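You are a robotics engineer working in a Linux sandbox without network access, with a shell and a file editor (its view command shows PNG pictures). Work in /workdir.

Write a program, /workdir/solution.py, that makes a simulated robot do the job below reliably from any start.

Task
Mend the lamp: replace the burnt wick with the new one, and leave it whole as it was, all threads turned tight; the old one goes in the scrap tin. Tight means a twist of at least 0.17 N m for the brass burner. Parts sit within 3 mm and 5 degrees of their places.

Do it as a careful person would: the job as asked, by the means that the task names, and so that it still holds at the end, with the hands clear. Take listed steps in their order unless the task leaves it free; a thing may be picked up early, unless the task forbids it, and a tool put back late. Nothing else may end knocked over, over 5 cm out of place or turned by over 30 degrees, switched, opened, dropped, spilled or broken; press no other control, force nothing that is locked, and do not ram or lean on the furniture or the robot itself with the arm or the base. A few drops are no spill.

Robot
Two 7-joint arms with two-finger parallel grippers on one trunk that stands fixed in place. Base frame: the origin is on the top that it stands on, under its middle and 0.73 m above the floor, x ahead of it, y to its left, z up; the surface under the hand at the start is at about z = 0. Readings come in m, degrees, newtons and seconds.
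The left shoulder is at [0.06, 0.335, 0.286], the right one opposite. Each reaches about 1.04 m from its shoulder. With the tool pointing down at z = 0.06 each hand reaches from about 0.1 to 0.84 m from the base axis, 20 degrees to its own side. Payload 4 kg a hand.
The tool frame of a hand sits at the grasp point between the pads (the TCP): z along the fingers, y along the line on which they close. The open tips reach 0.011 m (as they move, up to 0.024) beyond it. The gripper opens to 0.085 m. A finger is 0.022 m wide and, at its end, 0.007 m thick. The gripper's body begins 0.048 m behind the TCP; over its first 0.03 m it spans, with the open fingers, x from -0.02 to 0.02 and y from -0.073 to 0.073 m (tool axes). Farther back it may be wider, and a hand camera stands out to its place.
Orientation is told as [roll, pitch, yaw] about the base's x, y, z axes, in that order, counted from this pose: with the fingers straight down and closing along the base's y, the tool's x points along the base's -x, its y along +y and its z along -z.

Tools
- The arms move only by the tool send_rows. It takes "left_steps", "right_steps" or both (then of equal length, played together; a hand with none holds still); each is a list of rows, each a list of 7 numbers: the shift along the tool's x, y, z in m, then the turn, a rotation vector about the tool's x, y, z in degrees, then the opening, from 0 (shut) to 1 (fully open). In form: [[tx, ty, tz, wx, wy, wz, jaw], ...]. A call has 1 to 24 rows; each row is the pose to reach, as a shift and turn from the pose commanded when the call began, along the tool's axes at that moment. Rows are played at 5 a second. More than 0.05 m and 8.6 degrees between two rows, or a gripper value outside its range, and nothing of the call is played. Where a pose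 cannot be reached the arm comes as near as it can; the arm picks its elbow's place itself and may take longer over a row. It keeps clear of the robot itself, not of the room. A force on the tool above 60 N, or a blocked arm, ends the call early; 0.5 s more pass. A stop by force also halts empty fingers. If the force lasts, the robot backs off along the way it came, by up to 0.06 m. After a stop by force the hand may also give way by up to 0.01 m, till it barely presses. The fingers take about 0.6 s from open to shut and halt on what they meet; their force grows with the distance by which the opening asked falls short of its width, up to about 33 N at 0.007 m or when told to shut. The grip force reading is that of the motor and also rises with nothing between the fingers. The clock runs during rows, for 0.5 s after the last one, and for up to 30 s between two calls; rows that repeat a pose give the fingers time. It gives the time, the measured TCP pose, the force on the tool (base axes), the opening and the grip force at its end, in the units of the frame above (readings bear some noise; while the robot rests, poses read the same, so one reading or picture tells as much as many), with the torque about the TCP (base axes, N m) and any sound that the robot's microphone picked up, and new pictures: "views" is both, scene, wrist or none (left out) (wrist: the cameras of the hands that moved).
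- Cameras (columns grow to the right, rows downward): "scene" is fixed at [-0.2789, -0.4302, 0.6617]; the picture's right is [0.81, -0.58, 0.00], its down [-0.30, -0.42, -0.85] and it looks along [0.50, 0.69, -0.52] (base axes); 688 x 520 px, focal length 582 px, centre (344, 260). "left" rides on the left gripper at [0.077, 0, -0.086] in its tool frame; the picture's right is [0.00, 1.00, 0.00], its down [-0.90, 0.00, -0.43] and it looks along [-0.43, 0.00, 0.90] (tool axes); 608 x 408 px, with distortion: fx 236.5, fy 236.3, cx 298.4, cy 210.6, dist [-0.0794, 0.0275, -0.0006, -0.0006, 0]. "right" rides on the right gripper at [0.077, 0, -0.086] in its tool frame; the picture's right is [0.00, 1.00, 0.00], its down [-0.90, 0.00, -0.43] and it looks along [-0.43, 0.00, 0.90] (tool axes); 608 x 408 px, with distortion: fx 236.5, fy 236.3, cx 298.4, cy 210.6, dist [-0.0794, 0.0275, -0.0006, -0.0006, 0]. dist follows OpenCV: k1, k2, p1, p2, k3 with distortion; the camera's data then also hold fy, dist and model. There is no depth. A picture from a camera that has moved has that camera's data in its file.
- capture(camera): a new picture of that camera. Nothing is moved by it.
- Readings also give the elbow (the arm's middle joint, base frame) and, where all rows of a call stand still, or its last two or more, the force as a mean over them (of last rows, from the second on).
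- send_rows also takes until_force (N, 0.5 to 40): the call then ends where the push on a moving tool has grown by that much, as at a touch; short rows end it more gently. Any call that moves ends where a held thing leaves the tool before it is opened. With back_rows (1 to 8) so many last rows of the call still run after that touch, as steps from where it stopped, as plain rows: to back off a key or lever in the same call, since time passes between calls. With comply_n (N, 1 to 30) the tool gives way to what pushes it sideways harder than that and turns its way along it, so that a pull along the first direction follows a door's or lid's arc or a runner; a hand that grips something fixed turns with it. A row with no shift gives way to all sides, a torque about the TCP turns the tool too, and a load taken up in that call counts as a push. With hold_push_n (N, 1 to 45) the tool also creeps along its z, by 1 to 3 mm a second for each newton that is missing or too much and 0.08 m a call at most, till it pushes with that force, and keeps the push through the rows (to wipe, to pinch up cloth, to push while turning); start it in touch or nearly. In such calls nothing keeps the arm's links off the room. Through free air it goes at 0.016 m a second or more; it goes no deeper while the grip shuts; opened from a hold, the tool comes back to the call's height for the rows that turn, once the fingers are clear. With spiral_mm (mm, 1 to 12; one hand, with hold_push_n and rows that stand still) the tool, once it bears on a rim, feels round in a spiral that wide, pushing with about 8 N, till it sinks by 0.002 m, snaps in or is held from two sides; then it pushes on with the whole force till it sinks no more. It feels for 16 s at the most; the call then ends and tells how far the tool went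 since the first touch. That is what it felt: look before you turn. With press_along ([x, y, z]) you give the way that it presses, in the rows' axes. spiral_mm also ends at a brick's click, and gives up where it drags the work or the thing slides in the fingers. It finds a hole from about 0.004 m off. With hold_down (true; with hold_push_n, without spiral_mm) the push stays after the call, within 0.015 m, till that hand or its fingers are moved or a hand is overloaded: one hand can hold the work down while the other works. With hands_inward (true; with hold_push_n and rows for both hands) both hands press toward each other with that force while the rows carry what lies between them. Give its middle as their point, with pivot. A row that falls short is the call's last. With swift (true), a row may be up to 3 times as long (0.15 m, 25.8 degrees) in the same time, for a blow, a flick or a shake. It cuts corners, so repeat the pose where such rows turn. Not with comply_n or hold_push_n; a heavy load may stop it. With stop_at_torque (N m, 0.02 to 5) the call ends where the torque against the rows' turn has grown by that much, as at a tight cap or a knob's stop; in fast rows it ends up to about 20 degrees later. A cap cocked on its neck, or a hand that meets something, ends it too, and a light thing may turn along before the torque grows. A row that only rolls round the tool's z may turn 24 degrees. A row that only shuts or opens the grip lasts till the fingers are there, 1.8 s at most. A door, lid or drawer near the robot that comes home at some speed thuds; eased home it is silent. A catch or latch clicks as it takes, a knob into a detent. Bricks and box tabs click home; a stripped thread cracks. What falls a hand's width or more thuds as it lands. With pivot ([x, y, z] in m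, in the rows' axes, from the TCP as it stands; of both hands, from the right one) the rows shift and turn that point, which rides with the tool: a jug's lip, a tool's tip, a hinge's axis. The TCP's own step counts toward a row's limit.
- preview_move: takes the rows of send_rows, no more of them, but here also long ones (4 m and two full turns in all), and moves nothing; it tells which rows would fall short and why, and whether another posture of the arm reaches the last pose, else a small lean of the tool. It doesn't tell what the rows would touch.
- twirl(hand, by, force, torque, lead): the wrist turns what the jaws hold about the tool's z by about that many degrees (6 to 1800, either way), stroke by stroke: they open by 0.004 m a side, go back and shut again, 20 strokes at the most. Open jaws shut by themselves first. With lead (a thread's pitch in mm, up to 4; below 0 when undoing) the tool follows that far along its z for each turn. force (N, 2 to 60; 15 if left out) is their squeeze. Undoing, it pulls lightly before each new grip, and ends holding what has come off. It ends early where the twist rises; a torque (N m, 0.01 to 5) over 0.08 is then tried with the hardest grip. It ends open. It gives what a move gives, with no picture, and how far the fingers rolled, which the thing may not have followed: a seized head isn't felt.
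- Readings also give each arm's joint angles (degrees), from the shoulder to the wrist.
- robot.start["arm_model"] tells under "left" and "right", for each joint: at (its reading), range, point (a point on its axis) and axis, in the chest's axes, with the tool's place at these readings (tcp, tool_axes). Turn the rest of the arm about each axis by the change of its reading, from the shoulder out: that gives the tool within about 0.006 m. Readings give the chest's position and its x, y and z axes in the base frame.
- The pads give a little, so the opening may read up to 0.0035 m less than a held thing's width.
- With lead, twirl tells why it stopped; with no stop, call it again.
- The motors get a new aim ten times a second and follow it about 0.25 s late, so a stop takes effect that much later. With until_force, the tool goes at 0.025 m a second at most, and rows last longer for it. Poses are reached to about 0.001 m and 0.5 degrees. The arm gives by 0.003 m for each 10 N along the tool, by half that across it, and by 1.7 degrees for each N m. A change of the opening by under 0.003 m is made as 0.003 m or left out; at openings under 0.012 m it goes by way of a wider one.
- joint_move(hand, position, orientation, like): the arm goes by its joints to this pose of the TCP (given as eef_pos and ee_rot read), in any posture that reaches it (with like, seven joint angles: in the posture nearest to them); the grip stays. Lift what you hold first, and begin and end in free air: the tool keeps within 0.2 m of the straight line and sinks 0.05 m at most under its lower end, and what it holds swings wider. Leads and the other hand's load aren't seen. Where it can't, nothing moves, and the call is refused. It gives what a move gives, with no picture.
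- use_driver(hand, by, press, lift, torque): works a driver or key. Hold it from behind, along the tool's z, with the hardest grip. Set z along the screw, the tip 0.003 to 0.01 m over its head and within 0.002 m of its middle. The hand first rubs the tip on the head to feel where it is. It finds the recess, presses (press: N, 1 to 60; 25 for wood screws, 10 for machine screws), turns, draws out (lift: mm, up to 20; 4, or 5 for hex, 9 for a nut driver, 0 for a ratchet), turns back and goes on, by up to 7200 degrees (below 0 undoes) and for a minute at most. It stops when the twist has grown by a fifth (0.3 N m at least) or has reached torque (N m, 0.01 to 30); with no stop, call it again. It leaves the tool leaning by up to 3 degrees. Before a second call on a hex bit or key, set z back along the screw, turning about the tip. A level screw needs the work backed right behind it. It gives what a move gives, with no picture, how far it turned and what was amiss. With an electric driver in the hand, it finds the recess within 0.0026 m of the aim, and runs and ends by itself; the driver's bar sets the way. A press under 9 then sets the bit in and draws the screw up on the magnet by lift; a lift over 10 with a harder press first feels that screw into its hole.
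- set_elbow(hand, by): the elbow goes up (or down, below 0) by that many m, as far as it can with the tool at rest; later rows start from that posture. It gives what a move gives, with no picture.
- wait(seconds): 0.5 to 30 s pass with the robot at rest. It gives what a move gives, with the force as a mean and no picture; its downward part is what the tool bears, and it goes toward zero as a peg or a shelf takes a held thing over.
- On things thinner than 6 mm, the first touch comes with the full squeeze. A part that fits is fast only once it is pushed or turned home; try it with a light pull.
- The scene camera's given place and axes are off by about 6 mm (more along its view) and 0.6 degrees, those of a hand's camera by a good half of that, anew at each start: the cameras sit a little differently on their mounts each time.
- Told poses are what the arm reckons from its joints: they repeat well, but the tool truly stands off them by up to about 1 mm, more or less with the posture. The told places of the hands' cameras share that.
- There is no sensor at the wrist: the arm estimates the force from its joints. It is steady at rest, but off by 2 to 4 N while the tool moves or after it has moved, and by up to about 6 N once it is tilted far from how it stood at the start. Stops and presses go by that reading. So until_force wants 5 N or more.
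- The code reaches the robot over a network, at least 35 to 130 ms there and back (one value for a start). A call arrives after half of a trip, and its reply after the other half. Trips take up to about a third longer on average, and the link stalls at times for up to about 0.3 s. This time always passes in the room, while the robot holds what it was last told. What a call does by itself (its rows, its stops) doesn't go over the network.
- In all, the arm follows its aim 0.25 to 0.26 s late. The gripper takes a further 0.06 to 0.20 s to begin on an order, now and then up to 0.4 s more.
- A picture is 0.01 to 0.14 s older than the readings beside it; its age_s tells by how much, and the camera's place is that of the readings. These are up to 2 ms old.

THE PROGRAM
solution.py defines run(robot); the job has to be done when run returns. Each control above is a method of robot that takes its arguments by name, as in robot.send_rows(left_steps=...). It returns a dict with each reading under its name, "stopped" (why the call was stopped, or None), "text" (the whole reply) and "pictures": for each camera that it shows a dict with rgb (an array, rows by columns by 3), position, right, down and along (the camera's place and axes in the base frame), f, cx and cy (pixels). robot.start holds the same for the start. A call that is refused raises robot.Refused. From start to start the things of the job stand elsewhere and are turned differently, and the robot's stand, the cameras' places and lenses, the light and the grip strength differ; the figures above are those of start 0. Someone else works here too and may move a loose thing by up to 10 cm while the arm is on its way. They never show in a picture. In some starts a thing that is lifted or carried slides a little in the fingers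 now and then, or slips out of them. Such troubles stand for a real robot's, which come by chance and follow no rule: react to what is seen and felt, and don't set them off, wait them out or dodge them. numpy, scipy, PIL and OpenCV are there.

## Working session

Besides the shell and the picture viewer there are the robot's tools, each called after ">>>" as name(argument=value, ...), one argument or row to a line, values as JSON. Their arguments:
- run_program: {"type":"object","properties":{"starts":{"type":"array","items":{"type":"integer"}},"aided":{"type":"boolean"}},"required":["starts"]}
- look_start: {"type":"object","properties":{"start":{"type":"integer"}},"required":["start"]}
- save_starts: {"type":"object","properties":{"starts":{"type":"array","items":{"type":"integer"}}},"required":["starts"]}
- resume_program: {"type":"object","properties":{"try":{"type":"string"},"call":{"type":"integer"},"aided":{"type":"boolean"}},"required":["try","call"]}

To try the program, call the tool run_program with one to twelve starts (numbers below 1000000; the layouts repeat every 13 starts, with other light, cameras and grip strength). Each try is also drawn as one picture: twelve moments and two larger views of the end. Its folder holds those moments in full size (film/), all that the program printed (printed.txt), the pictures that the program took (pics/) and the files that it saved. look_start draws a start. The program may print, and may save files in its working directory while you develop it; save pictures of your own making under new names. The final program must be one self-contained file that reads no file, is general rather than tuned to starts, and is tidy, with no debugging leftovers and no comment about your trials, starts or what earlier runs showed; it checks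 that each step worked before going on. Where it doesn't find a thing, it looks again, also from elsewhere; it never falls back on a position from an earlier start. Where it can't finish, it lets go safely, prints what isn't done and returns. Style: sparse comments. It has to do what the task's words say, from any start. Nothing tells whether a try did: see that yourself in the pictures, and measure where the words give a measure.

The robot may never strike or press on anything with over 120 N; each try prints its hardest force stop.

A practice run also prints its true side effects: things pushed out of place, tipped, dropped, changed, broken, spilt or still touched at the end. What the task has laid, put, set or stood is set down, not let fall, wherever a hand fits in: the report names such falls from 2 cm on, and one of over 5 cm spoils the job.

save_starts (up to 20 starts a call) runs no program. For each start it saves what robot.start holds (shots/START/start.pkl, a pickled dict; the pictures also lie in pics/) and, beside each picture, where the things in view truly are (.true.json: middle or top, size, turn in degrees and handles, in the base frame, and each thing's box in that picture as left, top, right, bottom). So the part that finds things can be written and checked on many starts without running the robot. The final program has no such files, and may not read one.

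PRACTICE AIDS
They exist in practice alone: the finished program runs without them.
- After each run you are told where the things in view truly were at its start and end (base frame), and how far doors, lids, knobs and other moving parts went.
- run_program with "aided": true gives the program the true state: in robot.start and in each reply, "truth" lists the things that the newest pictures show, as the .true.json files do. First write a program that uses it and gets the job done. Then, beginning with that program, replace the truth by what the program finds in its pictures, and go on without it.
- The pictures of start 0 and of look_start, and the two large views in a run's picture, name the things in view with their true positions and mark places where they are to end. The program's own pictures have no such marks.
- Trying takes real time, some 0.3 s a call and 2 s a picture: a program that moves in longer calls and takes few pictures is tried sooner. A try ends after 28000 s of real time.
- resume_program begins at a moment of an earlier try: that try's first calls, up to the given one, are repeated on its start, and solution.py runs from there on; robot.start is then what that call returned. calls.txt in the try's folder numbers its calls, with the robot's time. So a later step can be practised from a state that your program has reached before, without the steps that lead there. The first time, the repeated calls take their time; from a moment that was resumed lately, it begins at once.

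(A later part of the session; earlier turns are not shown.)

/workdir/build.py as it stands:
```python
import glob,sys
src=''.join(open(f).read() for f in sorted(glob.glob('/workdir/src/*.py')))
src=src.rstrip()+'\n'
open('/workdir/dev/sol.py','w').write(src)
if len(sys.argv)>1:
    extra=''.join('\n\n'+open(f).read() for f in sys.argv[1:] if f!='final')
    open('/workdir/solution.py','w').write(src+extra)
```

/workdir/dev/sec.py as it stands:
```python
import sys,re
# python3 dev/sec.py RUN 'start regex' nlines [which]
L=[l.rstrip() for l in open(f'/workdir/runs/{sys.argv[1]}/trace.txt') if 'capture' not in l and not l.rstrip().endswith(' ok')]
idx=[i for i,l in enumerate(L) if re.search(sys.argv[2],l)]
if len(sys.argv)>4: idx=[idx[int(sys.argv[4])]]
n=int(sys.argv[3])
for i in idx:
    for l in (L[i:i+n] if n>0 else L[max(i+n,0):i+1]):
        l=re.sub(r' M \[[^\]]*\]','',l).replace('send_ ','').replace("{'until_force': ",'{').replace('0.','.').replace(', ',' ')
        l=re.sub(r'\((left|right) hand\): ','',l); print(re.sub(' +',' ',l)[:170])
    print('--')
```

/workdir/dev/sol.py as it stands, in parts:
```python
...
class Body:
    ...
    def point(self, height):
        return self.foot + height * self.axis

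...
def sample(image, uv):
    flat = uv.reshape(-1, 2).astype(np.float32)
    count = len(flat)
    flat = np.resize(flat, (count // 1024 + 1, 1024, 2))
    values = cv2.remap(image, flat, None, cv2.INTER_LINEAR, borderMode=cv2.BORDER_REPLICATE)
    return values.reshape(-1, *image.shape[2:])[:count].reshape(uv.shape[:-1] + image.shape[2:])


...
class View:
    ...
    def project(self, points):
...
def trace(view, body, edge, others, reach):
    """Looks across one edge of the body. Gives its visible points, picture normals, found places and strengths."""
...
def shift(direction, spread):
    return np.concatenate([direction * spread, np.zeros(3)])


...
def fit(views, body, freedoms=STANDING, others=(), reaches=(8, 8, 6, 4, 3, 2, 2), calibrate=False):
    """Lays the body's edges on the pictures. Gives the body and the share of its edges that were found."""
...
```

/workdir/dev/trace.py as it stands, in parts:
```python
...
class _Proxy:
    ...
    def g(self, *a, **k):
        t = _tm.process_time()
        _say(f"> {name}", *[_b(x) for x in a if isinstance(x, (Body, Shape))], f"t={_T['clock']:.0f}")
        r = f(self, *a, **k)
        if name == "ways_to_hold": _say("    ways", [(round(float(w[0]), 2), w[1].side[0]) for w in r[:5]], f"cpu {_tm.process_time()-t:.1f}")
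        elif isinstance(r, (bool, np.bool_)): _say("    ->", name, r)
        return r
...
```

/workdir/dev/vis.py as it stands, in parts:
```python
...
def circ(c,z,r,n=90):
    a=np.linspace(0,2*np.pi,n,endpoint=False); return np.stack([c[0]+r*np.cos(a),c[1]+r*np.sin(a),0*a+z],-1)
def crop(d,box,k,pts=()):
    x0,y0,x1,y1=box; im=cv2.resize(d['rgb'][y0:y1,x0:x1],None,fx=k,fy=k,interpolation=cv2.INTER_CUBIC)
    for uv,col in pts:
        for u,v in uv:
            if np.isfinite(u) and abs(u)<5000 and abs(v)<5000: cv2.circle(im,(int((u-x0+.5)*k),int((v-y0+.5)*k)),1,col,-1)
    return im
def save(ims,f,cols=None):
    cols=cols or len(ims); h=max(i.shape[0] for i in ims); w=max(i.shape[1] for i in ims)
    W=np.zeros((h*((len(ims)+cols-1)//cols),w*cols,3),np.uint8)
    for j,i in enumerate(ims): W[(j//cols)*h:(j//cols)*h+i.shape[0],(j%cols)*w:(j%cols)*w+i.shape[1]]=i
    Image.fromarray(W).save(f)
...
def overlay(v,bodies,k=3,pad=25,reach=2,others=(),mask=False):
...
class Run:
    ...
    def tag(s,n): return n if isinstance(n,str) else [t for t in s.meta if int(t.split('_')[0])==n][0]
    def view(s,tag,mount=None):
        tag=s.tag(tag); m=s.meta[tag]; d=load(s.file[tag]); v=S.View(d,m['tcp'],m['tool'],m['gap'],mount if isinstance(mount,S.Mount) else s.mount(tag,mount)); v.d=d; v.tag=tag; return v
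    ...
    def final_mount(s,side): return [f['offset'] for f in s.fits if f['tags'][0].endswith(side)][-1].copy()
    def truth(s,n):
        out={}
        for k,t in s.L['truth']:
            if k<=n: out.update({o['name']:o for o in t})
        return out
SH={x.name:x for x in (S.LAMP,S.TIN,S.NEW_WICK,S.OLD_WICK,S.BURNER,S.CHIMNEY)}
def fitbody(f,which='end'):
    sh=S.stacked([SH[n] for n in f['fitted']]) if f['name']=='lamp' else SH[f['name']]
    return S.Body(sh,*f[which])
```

```bash
cd /workdir && python3 build.py && for s in 9 12 1 5; do python3 dev/sec.py 019_start$s '> fit_on burner' 22 0; done
```

```text
> fit_on burner t=364
 fit ['237_left'] burner@[.1929 .0688 .1874] ax[.001 -.003 1.0] moved [-.5 .6 -.1] sup .65
 fit ['237_left'] burner@[.1911 .0692 .1885] ax[.009 -.006 1.0] moved [-2.1 .8 1.1] sup .69
 fit ['237_left'] lamp@[.1526 .0788 .0001] ax[.003 .002 1.0] moved [-.2 -.5 .1] sup .78
 [238] 366s l n3 [.1528 .0791 .2134] [.1 .0 -15.1] F [2.0 1.9 .7] gap .0505
 [239] 368s l n12 {6} [.1537 .0791 .1795] [.1 .1 -15.1] F [-1.1 1.8 .5] gap .0499 STOP row 10 touch; the commanded pose now lies on the row's line as far along as the too
 [240] 370s l n4 [.1531 .0793 .2144] [.1 .1 -15.0] F [1.8 3.3 .9] gap .0499
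!! Trouble the burner does not go on
> recover t=370
 [241] 371s l n1 [.153 .0793 .2141] [.1 .1 -15.1] F [1.6 3.4 1.1] gap .0499
> place t=371
 [243] 372s l n1 [.153 .0793 .2149] [.1 .0 -15.1] F [1.3 3.4 1.1] gap .0499
 fit ['244_left'] burner@[.1532 .0789 .1891] ax[-.001 -.001 1.0] moved [-.2 .2 .0] sup .52
 fit ['244_left'] burner@[.1494 .0799 .1908] ax[.06 -.018 .998] moved [-2.5 .8 1.7] sup .70
 [245] 373s l n4 [.1726 .0014 .2142] [.1 .2 -2.3] F [2.3 2.9 -3.7] gap .0499
 [246] 375s l n6 [.1959 -.0892 .1495] [.1 -.2 27.4] F [.8 3.7 .1] gap .0499
 [247] 377s l n6 [.2843 -.1216 .0862] [-.1 -.2 57.1] F [1.1 .5 -.6] gap .0499
 [248] 378s l n5 [.3595 -.1493 .0859] [.2 -.1 69.7] F [-.9 1.1 -2.8] gap .0499
> set_down burner t=378
 fit ['249_left'] burner@[.3585 -.1528 .0618] ax[.024 .056 .998] moved [-.0 -.0 .0] sup .67
 fit ['249_left'] burner@[.3584 -.1531 .0619] ax[.027 .063 .998] moved [-.1 -.2 .1] sup .66
 [250] 379s l n1 [.3596 -.1497 .0867] [-.2 -3.4 69.6] F [1.2 .5 -2.2] gap .0499
--
> fit_on burner t=370
 fit ['247_right'] burner@[.177 .0526 .1869] ax[.002 .003 1.0] moved [-.5 -.4 -.0] sup .63
 fit ['247_right'] burner@[.1767 .0525 .1873] ax[-.003 .001 1.0] moved [-1.0 -.6 .4] sup .67
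 fit ['247_right'] lamp@[.1408 .0319 .0] ax[.003 .0 1.0] moved [-.3 -.7 .0] sup .73
 [248] 371s r n3 [.1412 .0324 .2128] [-.2 .1 29.8] F [.5 .6 -.1] gap .0508
 [249] 375s r n12 {6} [.1418 .0323 .1654] [-.2 .1 29.8] F [.6 .8 -1.3] gap .0508 STOP row 12 touch; the commanded pose now lies on the row's line as far along as the tool
 [250] 376s r n5 [.1412 .0326 .2129] [-.2 .1 29.8] F [-.3 .5 -1.1] gap .0508
!! Trouble the burner does not go on
> recover t=376
 [251] 377s r n1 [.1411 .0324 .2124] [-.2 .1 29.8] F [-.3 .4 -1.0] gap .0508
> place t=377
 [253] 378s r n1 [.1411 .0324 .2125] [-.2 .1 29.8] F [-.3 .5 -.9] gap .0508
 fit ['254_right'] burner@[.1405 .0318 .1872] ax[-.001 .004 1.0] moved [-.5 -.4 -.0] sup .64
 fit ['254_right'] burner@[.1401 .0316 .1877] ax[-.003 .002 1.0] moved [-1.0 -.6 .5] sup .63
 [255] 379s r n3 [.158 .0733 .2129] [-.2 .2 29.8] F [1.1 1.7 -.7] gap .0508
 [256] 381s r n4 [.175 .1135 .1487] [-.3 .1 29.8] F [.0 .3 -.5] gap .0508
 [257] 382s r n4 [.1934 .1548 .0854] [.1 .2 29.8] F [.3 .3 -2.0] gap .0508
 [258] 384s r n3 [.2098 .1953 .0857] [.1 .0 29.8] F [.4 1.3 -.9] gap .0508
> set_down burner t=384
 fit ['259_right'] burner@[.2092 .1949 .0603] ax[.001 -.001 1.0] moved [-.5 -.4 -.1] sup .72
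 fit ['259_right'] burner@[.2087 .1946 .0607] ax[.003 -.0 1.0] moved [-1.0 -.6 .3] sup .71
 [260] 384s r n1 [.2095 .1954 .0858] [.1 -.1 29.8] F [-.1 1.2 -.7] gap .0508
--
> fit_on burner t=380
 fit ['245_left'] burner@[.2068 .2389 .1866] ax[-.003 .003 1.0] moved [-.1 .1 -.0] sup .77
 fit ['245_left'] burner@[.2063 .2387 .1865] ax[.004 .006 1.0] moved [-.4 -.0 -.2] sup .73
 fit ['245_left'] lamp@[.2453 .2564 .0001] ax[.002 -.0 1.0] moved [.1 -.1 .1] sup .72
 [246] 381s l n3 [.2457 .2566 .2126] [-.1 -.1 -154.8] F [-1.8 -2.0 -.4] gap .0508
 [247] 384s l n12 {6} [.2449 .2563 .1657] [.3 .0 -154.8] F [.9 -2.5 -.9] gap .0508
 [248] 387s l n14 {6} [.2451 .256 .141] [.2 .0 -154.8] F [-1.3 -3.3 .3] gap .0508 STOP row 13 touch; the commanded pose now lies on the row's line as far along as the too
 [249] 388s l n1 [.2451 .256 .1409] [.2 .0 -154.8] F [-1.7 -2.2 .4] gap .0707
 [250] 390s l n4 [.2452 .2563 .2036] [.2 .0 -154.8] F [-1.1 -2.3 -1.1] gap .0707
 fit ['251_left'] lamp@[.2454 .2561 -.0] ax[.001 -.001 1.0] moved [-.1 -.4 -.0] sup .82
> shows_on_lamp burner t=390
 fit ['251_left'] burner@[.2452 .2561 .1152] ax[.008 .0 1.0] moved [-.1 .2 .2] sup .61
 -> shows_on_lamp True
> tighten t=390
> grasp burner t=390
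> ways_to_hold burner burner@[.2455 .2559 .115] ax[.001 -.001 1.0] t=390
 ways [(.35 'l') (.35 'l') (.35 'l') (.36 'l') (.36 'l')] cpu .2
 [252] 392s l n4 [.2453 .256 .3605] [.3 .2 -154.8] F [-1.0 -2.8 -1.6] gap .0707
 [253] 395s joint l [.2454 .2557 .3602] [-.1 .0 -18.0] F [-.8 -3.1 1.2] gap .0707
 [255] 396s l n1 [.2454 .2557 .3601] [-.1 .0 -18.0] F [-.8 -3.1 1.3] gap .0808
 [257] 398s l n4 [.2452 .2562 .204] [-.1 -.2 18.0] F [.9 -1.9 -.9] gap .0808
 fit ['258_left'] lamp@[.2454 .256 .0] ax[.0 -.0 1.0] moved [-.1 .0 .0] sup .82
--
> fit_on burner t=374
 fit ['231_right'] burner@[.1394 .1436 .1865] ax[-.003 .002 1.0] moved [.6 .3 -.1] sup .71
 fit ['231_right'] burner@[.1387 .1432 .1861] ax[.003 .006 1.0] moved [.0 -.0 -.5] sup .70
 fit ['231_right'] lamp@[.1756 .1645 -.0] ax[.002 .001 1.0] moved [-.0 -.2 -.0] sup .67
 [232] 376s r n3 [.1754 .1645 .2118] [.2 .0 -15.1] F [.1 -.3 -1.9] gap .0509
 [233] 379s r n12 {6} [.1757 .1644 .1658] [.2 .1 -15.0] F [-.1 .2 -.7] gap .0509
 [234] 382s r n14 {6} [.1759 .1647 .1412] [.2 .2 -15.0] F [.1 .7 -.5] gap .0509 STOP row 14 touch; the commanded pose now lies on the row's line as far along as the tool 
 [235] 383s r n1 [.1759 .1647 .1411] [.2 .1 -15.0] F [.1 .6 -.9] gap .0711
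 [236] 385s r n4 [.1752 .1642 .2043] [.1 .2 -15.0] F [.1 1.2 -.9] gap .0711
 fit ['237_right'] lamp@[.1758 .1647 .0] ax[.0 -.002 1.0] moved [-.0 -.1 .0] sup .84
> shows_on_lamp burner t=385
 fit ['237_right'] burner@[.1757 .1647 .1152] ax[.008 .002 1.0] moved [.1 .2 .2] sup .63
 -> shows_on_lamp True
> tighten t=385
> grasp burner t=385
> ways_to_hold burner burner@[.1759 .1645 .115] ax[.0 -.002 1.0] t=385
 ways [(.0 'r') (.01 'r') (.02 'r') (.03 'r') (.03 'r')] cpu .2
 [238] 386s r n4 [.1748 .1638 .3606] [.1 .2 -15.0] F [.0 .4 -.9] gap .0711
 [239] 390s joint r [.1759 .1643 .36] [.0 .0 -105.1] F [.3 .7 -.7] gap .0711
 [241] 391s r n1 [.1758 .1643 .3598] [.0 .0 -105.2] F [.2 .6 -.8] gap .0813
 [243] 393s r n4 [.1761 .164 .204] [.0 .0 -105.2] F [-.4 -1.0 -1.1] gap .0813
 fit ['244_right'] lamp@[.1756 .1649 .0001] ax[.001 -.001 1.0] moved [-.1 .3 .1] sup .86
--
```

```bash
cd /workdir && cat > dev/t16.py <<'E'
from vis import *
ims=[]
def cr(R,tag,name,k=7,pad=10):
    f=[f for f in R.fits if f['tags']==[R.tag(tag)] and f['name']==name][0]
    v=R.view(tag,f['offset']); b=fitbody(f)
    uv=v.project(np.concatenate([circ(b.foot,b.foot[2]+h,r) for h,r in((0,.026),(.046,.015))]))
    lo=np.maximum(uv.min(0)-pad,0).astype(int); hi=np.minimum(uv.max(0)+pad,[608,408]).astype(int)
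    k=520/(hi[0]-lo[0])
    return crop(v.d,(*lo,*hi),k)
a=Run('019_start9'); b=Run('019_start1'); c=Run('019_start12')
for R in (a,b,c):
    print([(f['tags'][0][:3],'H' if f['held'] else '',round(f['support'],2)) for f in R.fits if f['name']=='burner'])
ims=[cr(a,237,'burner'),cr(b,245,'burner'),cr(b,251,'burner'),cr(a,284,'burner')]
t=[f['tags'][0] for f in b.fits if f['name']=='burner' and not f['held']]
ims+=[cr(b,t[0],'burner'),cr(b,t[-3],'burner')]
save(ims,'/workdir/tmp/a.png',3)
E
python3 dev/t16.py
```

```text
[('147', 'H', np.float64(0.72)), ('147', 'H', np.float64(0.7)), ('152', 'H', np.float64(0.66)), ('152', 'H', np.float64(0.68)), ('157', '', np.float64(0.65)), ('225', '', np.float64(0.7)), ('228', '', np.float64(0.62)), ('232', 'H', np.float64(0.73)), ('232', 'H', np.float64(0.71)), ('237', 'H', np.float64(0.65)), ('237', 'H', np.float64(0.69)), ('244', 'H', np.float64(0.52)), ('244', 'H', np.float64(0.7)), ('249', 'H', np.float64(0.67)), ('249', 'H', np.float64(0.66)), ('251', 'H', np.float64(0.69)), ('251', 'H', np.float64(0.68)), ('256', '', np.float64(0.65)), ('263', '', np.float64(0.68)), ('266', '', np.float64(0.62)), ('270', 'H', np.float64(0.7)), ('270', 'H', np.float64(0.7)), ('275', 'H', np.float64(0.7)), ('275', 'H', np.float64(0.76)), ('284', '', np.float64(0.37)), ('338', '', np.float64(0.39))]
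[('140', 'H', np.float64(0.69)), ('140', 'H', np.float64(0.72)), ('145', 'H', np.float64(0.67)), ('145', 'H', np.float64(0.73)), ('150', '', np.float64(0.55)), ('233', '', np.float64(0.56)), ('236', '', np.float64(0.69)), ('240', 'H', np.float64(0.73)), ('240', 'H', np.float64(0.73)), ('245', 'H', np.float64(0.77)), ('245', 'H', np.float64(0.73)), ('251', '', np.float64(0.61)), ('303', '', np.float64(0.48))]
[('137', 'H', np.float64(0.73)), ('137', 'H', np.float64(0.73)), ('142', 'H', np.float64(0.71)), ('142', 'H', np.float64(0.68)), ('147', '', np.float64(0.61)), ('235', '', np.float64(0.72)), ('238', '', np.float64(0.65)), ('242', 'H', np.float64(0.72)), ('242', 'H', np.float64(0.69)), ('247', 'H', np.float64(0.63)), ('247', 'H', np.float64(0.67)), ('254', 'H', np.float64(0.64)), ('254', 'H', np.float64(0.63)), ('259', 'H', np.float64(0.72)), ('259', 'H', np.float64(0.71)), ('264', '', np.float64(0.65)), ('271', '', np.float64(0.68)), ('274', '', np.float64(0.65)), ('278', 'H', np.float64(0.71)), ('278', 'H', np.float64(0.73)), ('283', 'H', np.float64(0.61)), ('283', 'H', np.float64(0.69)), ('289', '', np.float64(0.44)), ('342', '', np.float64(0.54))]
```

View /workdir/tmp/a.png

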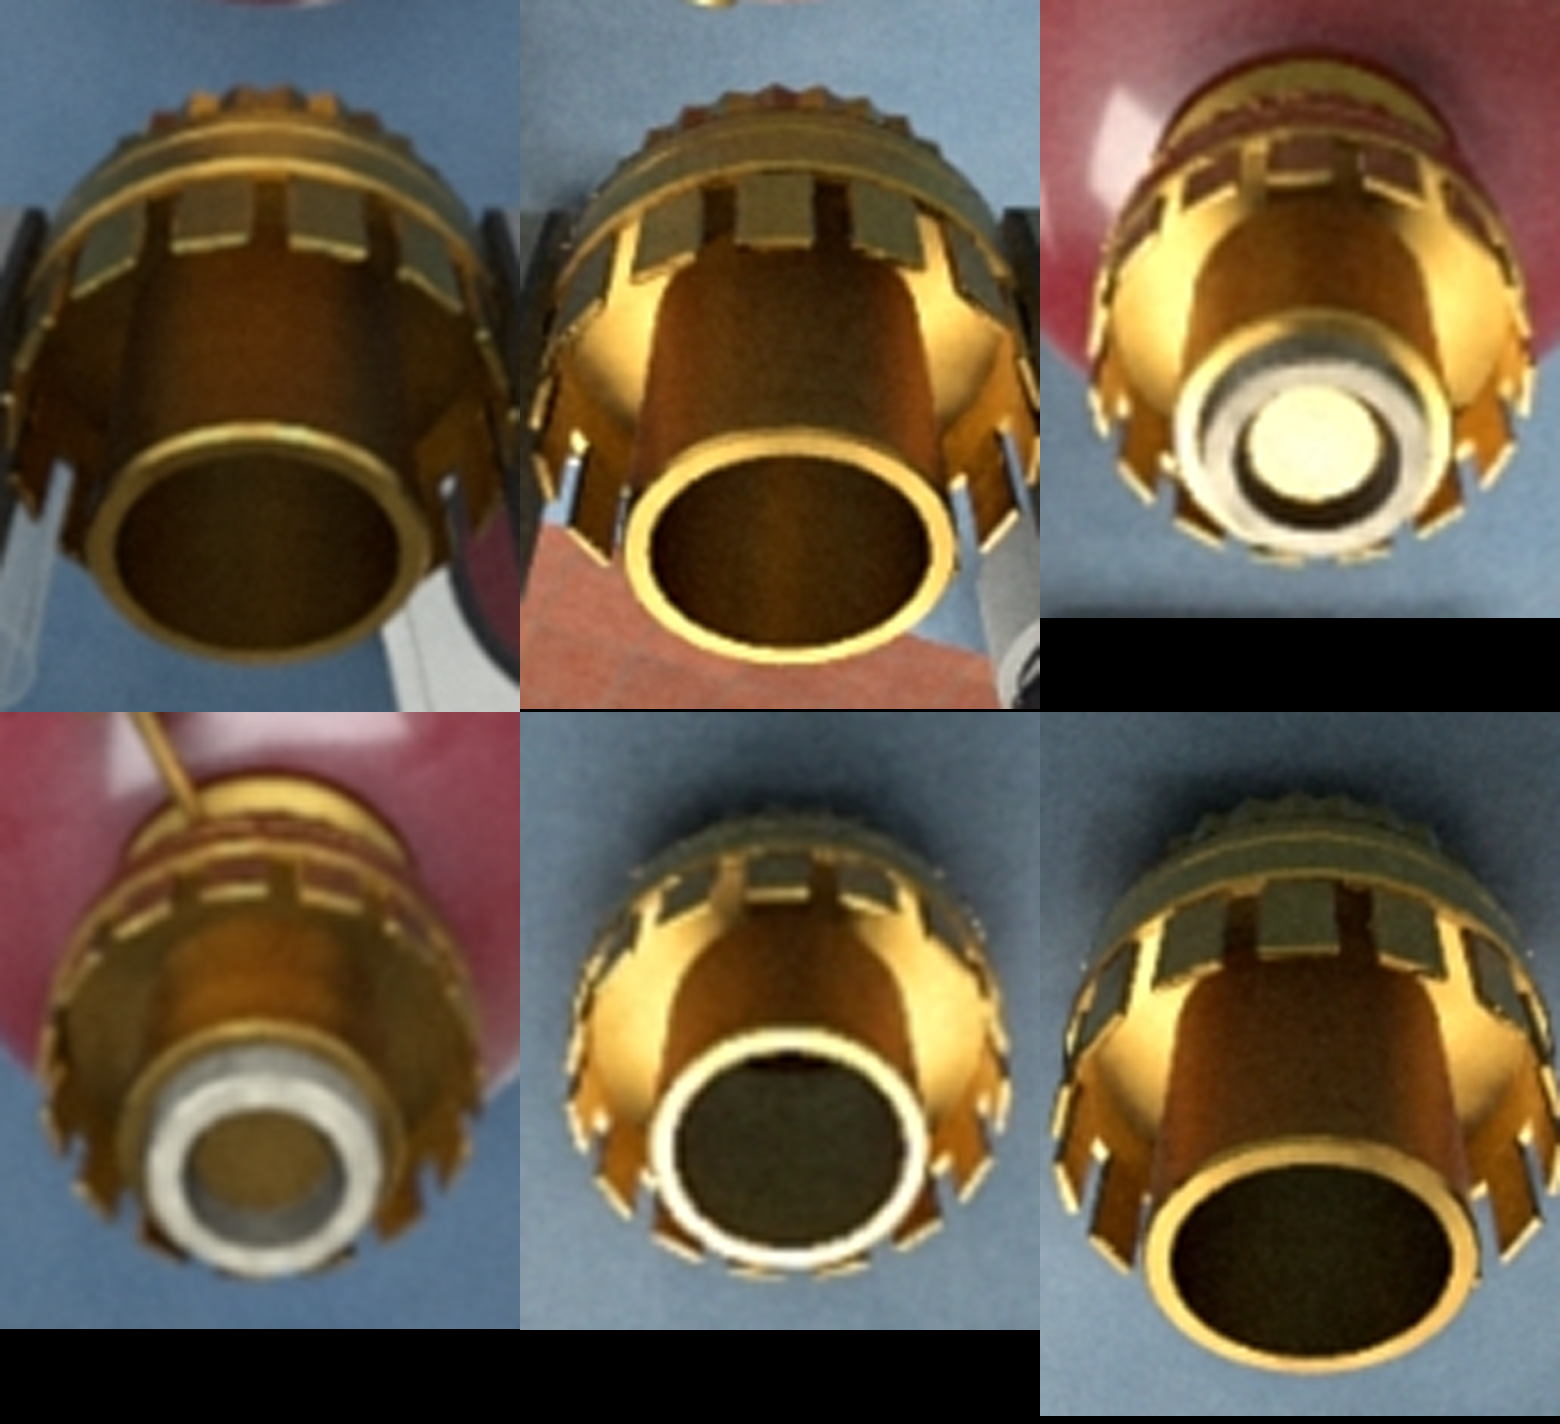

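```bash
cd /workdir && cat > dev/t17.py <<'E'
from vis import *
R=Run('019_start9')
for n,t in R.L['truth']:
    if n==237: 
        for o in t: print({k:v for k,v in o.items() if k not in('box','boxes')})
E
python3 dev/t17.py; cat dev/bundle.py
```

```text
{'name': 'oil lamp base', 'centre': [0.153, 0.079, 0.081], 'size': [0.128, 0.128, 0.162], 'yaw': -129.0, 'tilt': 0, 'foot_top_z': [0.0, 0.162]}
{'name': 'new wick', 'centre': [0.153, 0.08, 0.143], 'size': [0.027, 0.027, 0.046], 'yaw': -17.0, 'tilt': 0, 'foot_top_z': [0.12, 0.166]}
{'name': 'glass chimney', 'centre': [0.301, -0.029, 0.075], 'size': [0.043, 0.043, 0.15], 'yaw': -129.0, 'tilt': 0, 'foot_top_z': [0.0, 0.15]}
{'name': 'brass burner', 'centre': [0.193, 0.069, 0.21], 'size': [0.051, 0.051, 0.046], 'yaw': -144.0, 'tilt': 0, 'foot_top_z': [0.187, 0.233]}
{'name': 'burnt wick', 'centre': [0.175, -0.175, 0.027], 'size': [0.027, 0.027, 0.046], 'yaw': -129.0, 'tilt': 0, 'foot_top_z': [0.004, 0.05]}
{'name': 'paraffin scrap', 'top': [0.178, -0.177, 0.004], 'size': [0.114, 0.084], 'yaw': -6.0}
{'name': 'scrap tin', 'centre': [0.178, -0.177, 0.013], 'size': [0.12, 0.09, 0.026], 'yaw': -6.0, 'tilt': 0, 'foot_top_z': [0.0, 0.026]}
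{'name': 'lamp leaflet', 'centre': [0.458, 0.258, 0.133], 'size': [0.42, 0.193, 0.265], 'yaw': -84.0, 'tilt': 0, 'foot_top_z': [0.0, 0.265]}
from vis import *
def jac_meas(v,b,e,P,n):
    kind,m,_=e; F=S.frame_along(b.axis); loc=(P-b.foot)@F; rad=S.unit(loc*[1,1,0])@F.T
    g=lambda D:np.sum((v.project(P+1e-4*D)-v.project(P))*n,-1)/1e-4
    ax=b.axis+0*rad
    if kind=='rim': j=[g(ax),g(rad)]
    elif kind=='ball': j=[g(ax),g(rad*np.hypot(loc[:,0],loc[:,1])[:,None]/m[1]),g(ax*(loc[:,2:]-m[0])/m[2])]
    else:
        t=((loc[:,2]-m[0])/(m[1]-m[0]))[:,None]; j=[0*t[:,0],0*t[:,0],g(rad*(1-t)),g(rad*t)]
    return np.array(j).T,[g(a+0*P) for a in np.eye(3)]
def bundle(obs,shapes,mounts,locks={},reaches=(5,4,3,3,2,2,2),vs=0.0003,fixmount=False,verbose=True):
    """obs: list of (view, mountindex, [(shapename, foot, axis)]). shapes: dict. locks: {(shape,edge):[measure idx]}"""
    off={};k=0
    for nme,s in shapes.items():
        for i,e in enumerate(s.edges): off[nme,i]=k; k+=len(e[1])
    m0=k; k+=6*len(mounts); v0=k; k+=3*len(obs); N=k
    sh=np.zeros((len(obs),3))
    for reach in reaches:
        rows=[];r=[];w=[];tag=[]
        for oi,(v,mi,bs) in enumerate(obs):
            B=[S.Body(shapes[nm],f+sh[oi],a) for nm,f,a in bs]
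            for (nm,_,_),b in zip(bs,B):
                for i,e in enumerate(b.shape.edges):
                    P,n,f,s=S.trace(v,b,e,[o for o in B if o is not b],reach)
                    if not len(P): continue
                    J=np.zeros((len(P),N)); jm,jt=jac_meas(v,b,e,P,n)
                    for l in locks.get((nm,i),[]): jm[:,l]=0
                    J[:,off[nm,i]:off[nm,i]+jm.shape[1]]=jm; J[:,v0+3*oi:v0+3*oi+3]=np.array(jt).T
                    now=np.sum(v.project(P)*n,-1)
                    if not fixmount:
                        for a in range(6):
                            v.mount.offset[a]+=1e-5; J[:,m0+6*mi+a]=(np.sum(v.project(P)*n,-1)-now)/1e-5; v.mount.offset[a]-=1e-5
                    rows.append(J); r.append(f-now); w.append(np.minimum(s/10,1)**2); tag+=[(nm,i)]*len(P)
        J,r,w=map(np.concatenate,(rows,r,w))
        pr=np.concatenate([np.full(m0,1/.002**2),np.tile(1/S.Mount.SPREAD**2,len(mounts)),np.full(3*len(obs),1/vs**2)])
        x0=np.concatenate([np.zeros(m0),*mounts,sh.ravel()]); x=np.zeros(N)
        for sc in (reach/2,reach/4,reach/4):
            W=2*w/(1+((r-J@x)/sc)**2)**2; x=np.linalg.solve((J.T*W)@J+np.diag(pr),(J.T*W)@r-pr*x0)
        for nm,s in shapes.items():
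            shapes[nm]=S.replace(s,edges=tuple((e[0],tuple(float(a) for a in np.round(np.array(e[1])+x[off[nm,i]:off[nm,i]+len(e[1])],5)),e[2]) for i,e in enumerate(s.edges)))
        for j,m in enumerate(mounts): m+=x[m0+6*j:m0+6*j+6]
        sh+=x[v0:].reshape(-1,3)
    res=r-J@x
    if verbose:
        for nm,s in shapes.items():
            for i,e in enumerate(s.edges):
                k=np.array([t==(nm,i) for t in tag]); g=k&(w>.06)
                print(nm,i,e,k.sum(),'inl %.2f med %.2f w %.2f'%(np.sum(g&(np.abs(res)<.7))/max(k.sum(),1),np.median(np.abs(res[g])) if g.any() else 9,w[k].mean() if k.any() else 0))
        for m in mounts: print('mount',(m*1000).round(2))
        print('view shifts',(sh*1000).round(2).tolist())
    return sh
```

```bash
cd /workdir && cat > dev/t17.py <<'E'
from vis import *
import sys
TN={'burner':'brass burner','new wick':'new wick','chimney':'glass chimney','lamp':'oil lamp base'}
def looks(R):
    "look poses: pictures with a held fit and a lamp fit with others"
    for f in R.fits:
        if f['name']=='lamp' and f['others'] and len(f['freedoms'])==5:
            h=[g for g in R.fits if g['tags']==f['tags'] and g['held']]
            if h: yield f,h
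if __name__=='__main__':
  out={}
  for r in sys.argv[1:]:
    R=Run(r)
    for f,h in looks(R):
        n=int(f['tags'][0].split('_')[0]); T=R.truth(n); tool=R.meta[f['tags'][0]]['tool']; nm=h[0]['name']
        lamp=fitbody(f); b=S.Body(SH[nm],*f['others'][0][1:])
        e=(b.middle-T[TN[nm]]['centre'])@tool*1000; el=(lamp.point(.081)-T['oil lamp base']['centre'])@tool*1000
        et=(lamp.point(.162)-np.array(T['oil lamp base']['centre'])-[0,0,.081])@tool*1000
        ew=(lamp.point(.162)-np.array(T['new wick']['centre']))@tool*1000
        out.setdefault(nm,[]).append(np.concatenate([e,el[:2],et[:2],ew[:2]]))
        print(r[-7:],n,nm,'held',e.round(1),'lamp',el[:2].round(1),'top',et[:2].round(1),'wick',ew[:2].round(1) if nm=='burner' else '','rel',(e-et)[:2].round(1))
  for k,v in out.items(): print(k,np.mean(v,0).round(2),np.std(v,0).round(2))
E
python3 dev/t17.py 019_start{1,2,5,7,9,12}
```

```text
_start1 217 new wick held [-0.2 -0.2  1.2] lamp [0.4 0. ] top [0.3 0. ] wick  rel [-0.5 -0.2]
_start1 245 burner held [0.7 0.3 0.4] lamp [0.1 0.8] top [0.2 0.8] wick [-0.6  0.5] rel [ 0.4 -0.6]
_start1 322 chimney held [-0.  -0.2  0.2] lamp [-0.1  0.5] top [-0.2  0.7] wick  rel [ 0.2 -0.9]
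_start1 358 chimney held [-0.4 -0.1 -0.4] lamp [-0.2  0.8] top [-0.3  1. ] wick  rel [-0.1 -1.1]
_start2 213 new wick held [-0.5 -0.2  0.1] lamp [-0.  -0.6] top [-0.1 -0.6] wick  rel [-0.4  0.4]
_start2 285 burner held [-1.1  0.1  0.2] lamp [-0.8  0.1] top [-1.   0.1] wick [-1.1  0.1] rel [-0.1 -0. ]
_start2 362 chimney held [-0.4 -0.5  0.1] lamp [-0.6 -1. ] top [-0.8 -0.9] wick  rel [0.4 0.5]
_start5 206 new wick held [ 1.1  0.8 -0.6] lamp [0.4 0.5] top [0.2 0.3] wick  rel [0.9 0.5]
_start5 231 burner held [-0.8 -0.1  0.5] lamp [-0.4  0.2] top [-0.3  0.2] wick [-1.1 -0.2] rel [-0.5 -0.3]
_start5 308 chimney held [-0.8 -0.6  0.4] lamp [-0.7 -1.3] top [-0.8 -1.2] wick  rel [0.  0.6]
_start7 208 new wick held [ 0.3 -0.3 -0.9] lamp [ 0.8 -0.9] top [ 0.8 -0.8] wick  rel [-0.5  0.5]
_start7 233 burner held [ 0.  -0.6 -0.6] lamp [-0.  -1.3] top [ 0.1 -1.3] wick [-0.5 -0.5] rel [-0.1  0.7]
_start7 310 chimney held [ 0.8 -0.9 -0.3] lamp [ 0.3 -0.9] top [ 0.1 -1. ] wick  rel [0.6 0.1]
_start9 212 new wick held [-1.   0.5  0.2] lamp [0.1 0.5] top [-0.   0.6] wick  rel [-1.  -0.1]
_start9 237 burner held [-0.  -0.2 -0.4] lamp [ 0.1 -0.1] top [-0.1  0.1] wick [-0.3 -0.8] rel [ 0.1 -0.4]
_start9 275 burner held [-0.1  0.5 -0.8] lamp [0.1 0.4] top [-0.1  0.7] wick [-0.3 -0.3] rel [-0.  -0.2]
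_start9 357 chimney held [-0.6 -0.3  0.5] lamp [-0.1  0.6] top [-0.4  0.7] wick  rel [-0.2 -1. ]
start12 220 new wick held [ 0.3 -0.  -0.3] lamp [0.2 0. ] top [ 0.2 -0.1] wick  rel [0.1 0.1]
start12 247 burner held [ 1.5 -0.7  0.1] lamp [ 0.6 -1. ] top [ 0.4 -1.1] wick [-0.1 -0.3] rel [1.1 0.4]
start12 283 burner held [ 1.4 -0.4 -0.7] lamp [ 0.4 -0.8] top [ 0.3 -0.9] wick [-0.3 -0.1] rel [1.2 0.6]
start12 361 chimney held [-0.6  0.   0.1] lamp [-0.9 -0. ] top [-1.  0.] wick  rel [ 0.4 -0. ]
new wick [ 1.000e-02  1.100e-01 -6.000e-02  3.200e-01 -8.000e-02  2.300e-01
 -1.000e-01  4.369e+01 -1.100e-01] [0.68 0.4  0.67 0.26 0.52 0.3  0.47 4.19 0.64]
burner [ 0.19 -0.13 -0.18  0.01 -0.2  -0.06 -0.17 -0.54 -0.2 ] [0.88 0.39 0.49 0.42 0.68 0.42 0.78 0.36 0.35]
chimney [-0.29 -0.36  0.07 -0.34 -0.18 -0.49 -0.1  -0.38 -0.52] [0.49 0.28 0.3  0.37 0.8  0.37 0.85 0.39 0.45]
```

```bash
cd /workdir && cat > dev/t18.py <<'E'
from vis import *
import sys
# disagreement (tool axes, mm) between the hover view and the view at the grasp pose
for r in sys.argv[1:]:
    R=Run(r); out=[]
    rep={n:(name,k,x) for n,name,k,x in R.L['replies']}
    for f in R.fits:
        n=int(f['tags'][0].split('_')[0])
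        if len(f['tags'])==1 and not f['held'] and n-1 in rep and rep[n-1][1].get('until_force')==7 and len(f['freedoms'])==5:
            tool=R.meta[f['tags'][0]]['tool']; a,b=fitbody(f,'start'),fitbody(f)
            g=[g for g in R.fits if g['name']==f['name'] and int(g['tags'][0].split('_')[0])<n][-1]; a=fitbody(g)
            h={'lamp':.158}.get(f['name'],b.shape.height)
            out.append(f"{f['tags'][0][-5:][0] if 'right' in f['tags'][0] else 'l'}:{f['name'][:4]}{len(f['fitted']) if f['name']=='lamp' else ''} {((b.point(h)-a.point(h))@tool*1000)[0]:+.1f}")
    print(r[-7:],' '.join(out))
    for s in('left','right'):
        try: print('   ',s,(R.final_mount(s)*1000).round(1))
        except IndexError: pass
E
python3 dev/t18.py 019_start{1,2,5,7,9,12}
```

```text
_start1 l:lamp3 +0.3 l:lamp2 +0.4 l:lamp2 +0.4 r:lamp1 -0.2 r:new  +0.2 l:burn -0.0 l:lamp2 +0.1 l:chim +0.0 l:chim +0.4
    left [-0.9 -0.   1.9 -1.8  1.9  1.1]
    right [-2.2  2.6 -4.  -2.1  0.6  0.8]
_start2 r:lamp3 -0.1 r:lamp2 +0.0 r:lamp2 +0.3 l:lamp1 -0.4 l:new  +0.1 r:burn +0.6 r:burn +0.2 r:lamp2 +0.1 r:chim +0.0
    left [ 2.3  0.8 -1.4 -2.2  0.1 -1. ]
    right [-0.4 -2.   1.   1.6 -2.3 -1. ]
_start5 r:lamp3 +0.2 r:lamp2 +0.3 r:lamp2 +0.4 l:lamp1 -0.3 r:new  -0.6 r:burn +0.6 r:lamp2 +0.0 r:chim -0.2
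    left [-4.6  1.7  0.2 -1.1 -0.8  0.8]
    right [ 0.4 -1.2 -1.1 -3.  -0.9 -0.6]
_start7 r:lamp3 -0.0 r:lamp2 +0.1 r:lamp2 -0.1 l:lamp1 -0.1 r:new  -0.1 r:burn +0.2 r:lamp2 +0.2 r:chim -0.4
    left [-0.6  2.4 -3.9  2.6  3.3  1.7]
    right [-2.7 -0.8  7.5 -1.9  0.   0.7]
_start9 r:lamp3 -0.0 r:lamp2 -0.2 l:lamp2 -0.1 l:lamp1 -0.1 l:new  +0.4 l:burn +0.2 l:burn -0.2 l:lamp2 -0.1 l:chim +0.0
    left [ 2.4  2.4  4.2 -1.2  4.2  1.1]
    right [-0.3 -1.8 -6.5  4.1  2.2  1.2]
start12 r:lamp3 -0.3 r:lamp2 +0.6 r:lamp2 +0.3 l:lamp1 +0.2 l:new  -0.3 r:burn +0.0 r:burn +0.3 r:lamp2 +0.2 r:chim -0.1
    left [-0.9  0.3 -8.9  2.9 -5.3 -2.3]
    right [ 0.6  3.3 -6.3 -1.2 -2.7 -1.4]
```

```bash
cd /workdir && cat > dev/t19.py <<'E'
from vis import *
import sys
# per-edge support of every part, by situation
acc={}
for r in sys.argv[1:]:
    R=Run(r); last=None
    for f in R.fits:
        if len(f['tags'])>1 or f['name']=='tin': continue
        key=(f['tags'][0],f['name'])
        if key==last: continue
        last=key
        v=R.view(f['tags'][0],f['offset']); b=fitbody(f)
        oth=[S.Body(SH[o[0]],o[1],o[2]) for o in f['others']]
        sit='held' if f['held'] else 'seat' if b.foot[2]>.1 else 'table'
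        if f['name']=='lamp': sit=','.join(x[:3] for x in f['fitted'])+(' near' if v.tool_position[2]<.17 else '')
        row=[]
        for e in b.shape.edges:
            P,n,fo,s=S.trace(v,b,e,oth,2); d=fo-np.sum(v.project(P)*n,-1); ok=(s>2.5)&(np.abs(d)<1)
            row.append((len(P),ok.sum(),np.sum(d[ok])))
        acc.setdefault((f['name'],sit),[]).append((np.array(row),f['support']))
for k in sorted(acc):
    a=np.sum([x[0] for x in acc[k]],0); n=len(acc[k]); su=[x[1] for x in acc[k]]
    print(k,n,f'sup {min(su):.2f}/{np.median(su):.2f}',' '.join(f"{x[0]/n:.0f}:{x[1]/max(x[0],1):.2f}({x[2]/max(x[1],1):+.1f})" for x in a))
E
python3 dev/t19.py 019_start{1,2,5,7,9,12}
```

```text
('burner', 'held') 34 sup 0.06/0.70 48:0.72(-0.1) 48:0.93(-0.1) 17:0.58(-0.2) 15:0.05(+0.1) 20:0.48(+0.1)
('burner', 'seat') 13 sup 0.25/0.54 44:0.33(+0.1) 33:0.59(+0.2) 26:0.65(-0.0) 30:0.31(-0.1) 41:0.65(+0.1)
('burner', 'table') 26 sup 0.55/0.68 48:0.72(+0.0) 48:1.00(-0.1) 26:0.38(-0.0) 29:0.31(-0.1) 41:0.64(+0.0)
('chimney', 'held') 28 sup 0.53/0.74 29:0.92(-0.0) 35:0.91(-0.0) 48:0.62(+0.0) 9:0.22(+0.2) 24:0.68(-0.3)
('chimney', 'seat') 6 sup 0.68/0.74 48:0.93(+0.1) 48:0.99(-0.1) 0:0.00(+0.0) 24:0.24(+0.2) 16:0.17(-0.3)
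('chimney', 'table') 21 sup 0.51/0.62 47:0.98(+0.1) 48:0.98(-0.0) 48:0.18(-0.1) 24:0.14(+0.4) 24:0.54(-0.4)
('lamp', '') 6 sup 0.70/0.78 16:0.77(+0.3) 46:1.00(-0.0) 45:0.46(-0.2) 48:0.88(-0.1)
('lamp', ' near') 6 sup 0.76/0.78 23:0.89(+0.1) 31:0.89(-0.1) 33:0.63(+0.0) 0:0.00(+0.0)
('lamp', 'new') 15 sup 0.67/0.74 19:0.84(+0.2) 38:0.99(-0.0) 37:0.58(-0.2) 48:0.53(-0.1) 48:0.90(-0.1) 48:0.96(+0.2) 24:0.07(+0.0) 28:0.86(+0.2)
('lamp', 'new,bur') 25 sup 0.74/0.85 23:0.91(+0.1) 35:0.98(-0.1) 15:0.78(+0.1) 48:0.81(-0.1) 48:0.85(+0.0) 48:0.90(+0.2) 6:0.04(+0.4) 0:0.00(+0.0)
('lamp', 'new,bur near') 42 sup 0.60/0.64 21:0.90(-0.0) 29:0.94(-0.0) 23:0.89(+0.2) 48:0.59(+0.1) 45:0.31(-0.0) 46:0.71(+0.3) 6:0.00(+0.4) 0:0.00(+0.0)
('lamp', 'new,bur,chi') 6 sup 0.75/0.85 25:0.95(+0.1) 44:0.93(-0.1) 18:0.41(-0.2) 48:0.88(-0.3) 48:0.94(+0.1) 48:0.99(-0.1) 24:0.22(+0.2)
('lamp', 'old') 6 sup 0.67/0.76 23:0.92(+0.2) 32:0.96(-0.1) 37:0.54(-0.1) 48:0.73(+0.3) 48:0.65(-0.1) 48:0.59(+0.0) 24:1.00(-0.0) 30:0.90(+0.1)
('lamp', 'old near') 12 sup 0.62/0.77 22:0.85(+0.1) 31:0.95(-0.0) 31:0.68(+0.0) 24:0.33(+0.3) 24:0.61(-0.0) 24:0.68(-0.1) 12:1.00(-0.2) 15:0.74(+0.2)
('lamp', 'old,bur') 18 sup 0.70/0.81 24:0.93(+0.1) 32:0.99(-0.1) 20:0.76(+0.0) 48:0.99(+0.1) 48:0.55(-0.2) 48:0.66(-0.1) 18:0.85(+0.5) 0:0.00(+0.0)
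('lamp', 'old,bur near') 48 sup 0.62/0.66 22:0.89(+0.1) 30:0.94(-0.0) 23:0.92(-0.1) 48:0.32(+0.3) 45:0.60(-0.1) 46:0.70(-0.1) 18:0.57(+0.2) 0:0.00(+0.0)
('lamp', 'old,bur,chi') 13 sup 0.76/0.87 25:0.94(+0.0) 40:0.96(-0.1) 19:0.57(+0.0) 48:1.00(-0.0) 47:0.93(+0.0) 47:0.91(-0.0) 24:0.37(+0.3)
('new wick', 'held') 12 sup 0.58/0.74 26:0.29(-0.1) 45:0.94(+0.2) 0:0.00(+0.0) 15:0.97(+0.4) 19:0.74(-0.2)
('new wick', 'seat') 6 sup 0.66/0.67 48:0.92(-0.1) 48:0.93(+0.2) 24:0.17(-0.0) 29:0.84(+0.1) 33:0.21(-0.3)
('new wick', 'table') 13 sup 0.75/0.88 48:0.79(-0.1) 48:1.00(+0.2) 24:0.93(+0.1) 29:0.71(+0.3) 33:0.93(-0.4)
('old wick', 'held') 12 sup 0.52/0.72 26:0.57(+0.0) 45:0.95(-0.2) 0:0.00(+0.0) 12:0.68(+0.5) 20:0.43(+0.1)
```

```bash
cd /workdir && cat > dev/t20.py <<'E'
from vis import *
import sys
for r in sys.argv[1:]:
    R=Run(r); out={}
    for f in R.fits:
        if len(f['tags'])>1 or f['name']!='lamp' or len(f['fitted'])!=2 or len(f['freedoms'])!=5: continue
        v=R.view(f['tags'][0],f['offset']); lamp=fitbody(f)
        if v.tool_position[2]>.17: continue
        w=SH[f['fitted'][0]]; wb=S.Body(w,lamp.point(.12),lamp.axis)
        b,s=S.fit([v],S.Body(S.BURNER,lamp.point(.1135),lamp.axis),(S.shift(S.X,1e-4),S.shift(S.Y,1e-4),S.shift(S.Z,.003)),[wb],reaches=(6,4,3,2,2))
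        out.setdefault(w.name,[]).append(f"{(b.foot[2]-lamp.foot[2]-.112)*1000:.1f}/{s:.2f}".replace('0.','.'))
    for k,o in out.items(): print(r[-7:],k[:3],' '.join(o))
E
python3 dev/t20.py 019_start{1,2,5,7,9,12}
```

```text
_start1 old .1/.55 .6/.54 1.1/.56 1.5/.46 2.0/.52 .6/.43 1.1/.46 .9/.45
_start1 new 2.4/.53 2.0/.52 1.5/.54 1.1/.52 .7/.53 .3/.51 .7/.41
_start2 old .0/.48 .5/.50 .7/.49 1.4/.49 1.8/.44 .7/.48 .8/.42 1.2/.39
_start2 new 2.1/.45 1.5/.40 1.1/.46 .7/.40 .4/.42 -.1/.50 -.4/.43
_start5 old -.1/.51 .4/.48 1.0/.47 1.4/.48 1.8/.45 .7/.44 .9/.41 1.0/.48
_start5 new 2.3/.55 1.9/.52 1.4/.52 1.0/.47 .5/.57 .2/.50 -.4/.52
_start7 old -.1/.51 -.1/.47 .9/.46 1.4/.49 1.7/.45 .8/.46 .9/.44 1.0/.39
_start7 new 1.0/.48 2.1/.47 1.6/.44 1.2/.52 .8/.45 .3/.51 -.2/.44
_start9 old .0/.48 .3/.48 .8/.47 1.3/.54 1.7/.46 .5/.46 .8/.48 1.7/.44
_start9 new 2.5/.45 1.8/.43 1.3/.40 1.1/.43 .2/.41 .4/.39 .1/.39
start12 old -.3/.51 .2/.48 .6/.51 1.0/.46 1.6/.51 1.9/.41 1.5/.41 1.1/.42
start12 new 1.9/.51 .8/.43 1.0/.47 .5/.41 .0/.42 -.3/.44 -.4/.41
```

```bash
cd /workdir && cat > dev/t21.py <<'E'
from vis import *
import sys
R=Run(sys.argv[1]); ims=[]
for f in R.fits:
    if len(f['tags'])>1 or f['name']!='lamp' or len(f['fitted'])!=2 or len(f['freedoms'])!=5: continue
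    v=R.view(f['tags'][0],f['offset']); lamp=fitbody(f)
    if v.tool_position[2]>.17: continue
    n=int(f['tags'][0].split('_')[0]); T=R.truth(n)
    w=SH[f['fitted'][0]]; wb=S.Body(w,lamp.point(.12),lamp.axis)
    b,s=S.fit([v],S.Body(S.BURNER,lamp.point(.1135),lamp.axis),(S.shift(S.X,1e-4),S.shift(S.Y,1e-4),S.shift(S.Z,.003)),[wb],reaches=(6,4,3,2,2))
    print(n,T['brass burner']['foot_top_z'],T['brass burner']['yaw'],T['oil lamp base']['yaw'],round(b.foot[2],4),round(lamp.foot[2],4),v.tool_position[2])
    if len(ims)<8: ims.append(overlay(v,[b],k=3,pad=8,others=[wb]))
save(ims[2:],'/workdir/tmp/a.png',3)
E
python3 dev/t21.py 019_start1
```

```text
84 [0.112, 0.158] -136.0 -136.0 0.1117 -0.0003 0.1377
89 [0.113, 0.159] -16.0 -136.0 0.1124 -0.0002 0.1362
95 [0.113, 0.159] 104.0 -136.0 0.1128 -0.0003 0.1371
101 [0.114, 0.16] -136.0 -136.0 0.1132 -0.0003 0.1372
107 [0.114, 0.16] -17.0 -136.0 0.1139 -0.0002 0.1379
113 [0.115, 0.161] 103.0 -136.0 0.1123 -0.0002 0.139
119 [0.115, 0.161] -137.0 -136.0 0.113 -0.0001 0.1394
133 [0.115, 0.161] -17.0 -136.0 0.1125 -0.0004 0.1405
261 [0.115, 0.161] 22.0 -136.0 0.1145 0.0001 0.1412
266 [0.115, 0.161] -88.0 -136.0 0.1141 0.0001 0.1398
272 [0.114, 0.16] 162.0 -136.0 0.1136 0.0001 0.1386
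278 [0.114, 0.16] 53.0 -136.0 0.1132 0.0001 0.138
284 [0.113, 0.159] -58.0 -136.0 0.1128 0.0001 0.1373
290 [0.113, 0.159] -168.0 -136.0 0.1124 0.0001 0.1371
296 [0.112, 0.158] 83.0 -136.0 0.1129 0.0002 0.1369
```

View /workdir/tmp/a.png

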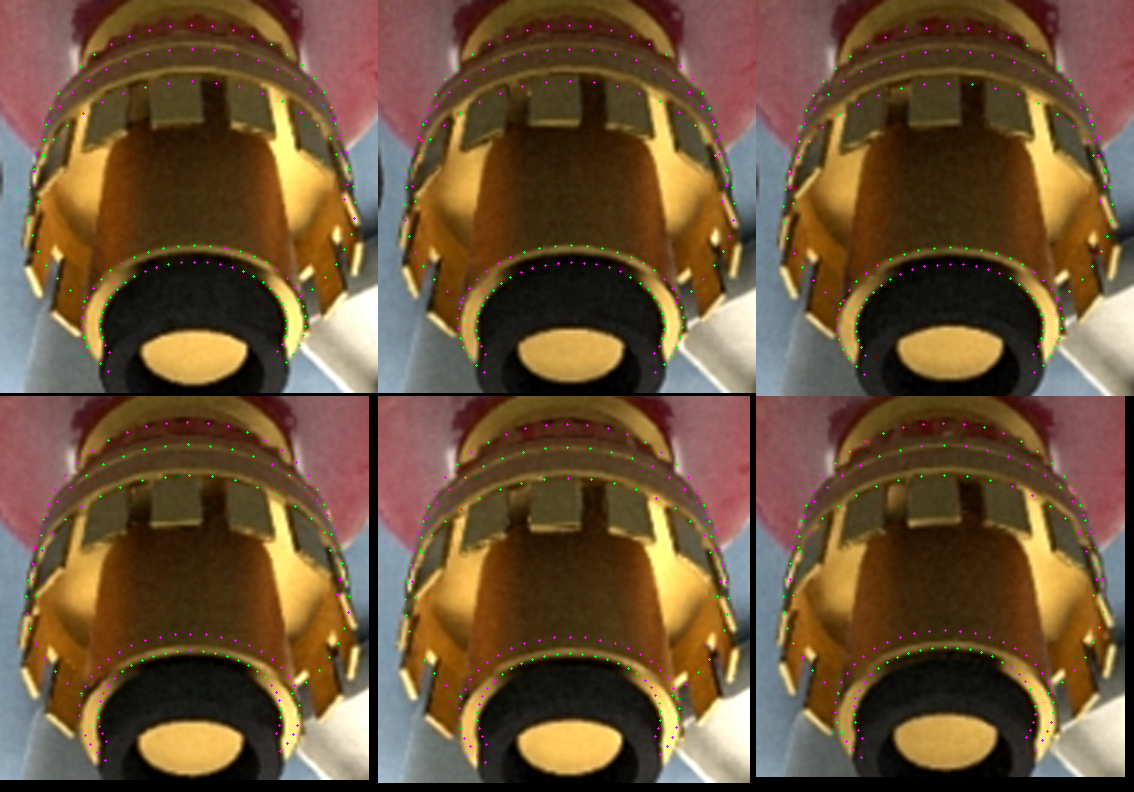

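```bash
cd /workdir && cat > dev/t22.py <<'E'
from vis import *
import sys
# unwrap the burner's near side on a cylinder; rows: height, columns: angle
H=np.arange(.032,.002,-.0001); A=np.radians(np.arange(-80,81,1.5)); cols=[]
def unwrap(v,b,r):
    d=v.centre-b.foot; a0=np.arctan2(d[1],d[0])
    P=b.foot+np.stack([r*np.cos(a0+A)[None]+0*H[:,None],r*np.sin(a0+A)[None]+0*H[:,None],H[:,None]+0*A[None]],-1)
    return S.sample(v.image,v.project(P))
rows=[]
for r in sys.argv[1:]:
    R=Run(r); G={}
    for f in R.fits:
        if len(f['tags'])>1 or f['name']!='burner' or f['support']<.55 or f['reaches'][0]==16: continue
        v=R.view(f['tags'][0],f['offset']); b=fitbody(f)
        k='held' if f['held'] else 'seat' if b.foot[2]>.1 else 'far' if v.tool_position[2]>.05 else 'near'
        G.setdefault(k,[]).append(unwrap(v,b,.0255))
    for k in ('held','near','far'):
        im=np.mean(G[k],0); im=np.clip(im*1.5,0,255).astype(np.uint8)
        for h in (.010,.015,.020,.025): im[np.argmin(abs(H-h)),:12]=(0,255,0)
        rows.append(cv2.resize(im,None,fx=1.6,fy=1.6))
save(rows,'/workdir/tmp/a.png',9)
E
python3 dev/t22.py 019_start{1,2,5,7,9,12}
```

```text
(no output)
```

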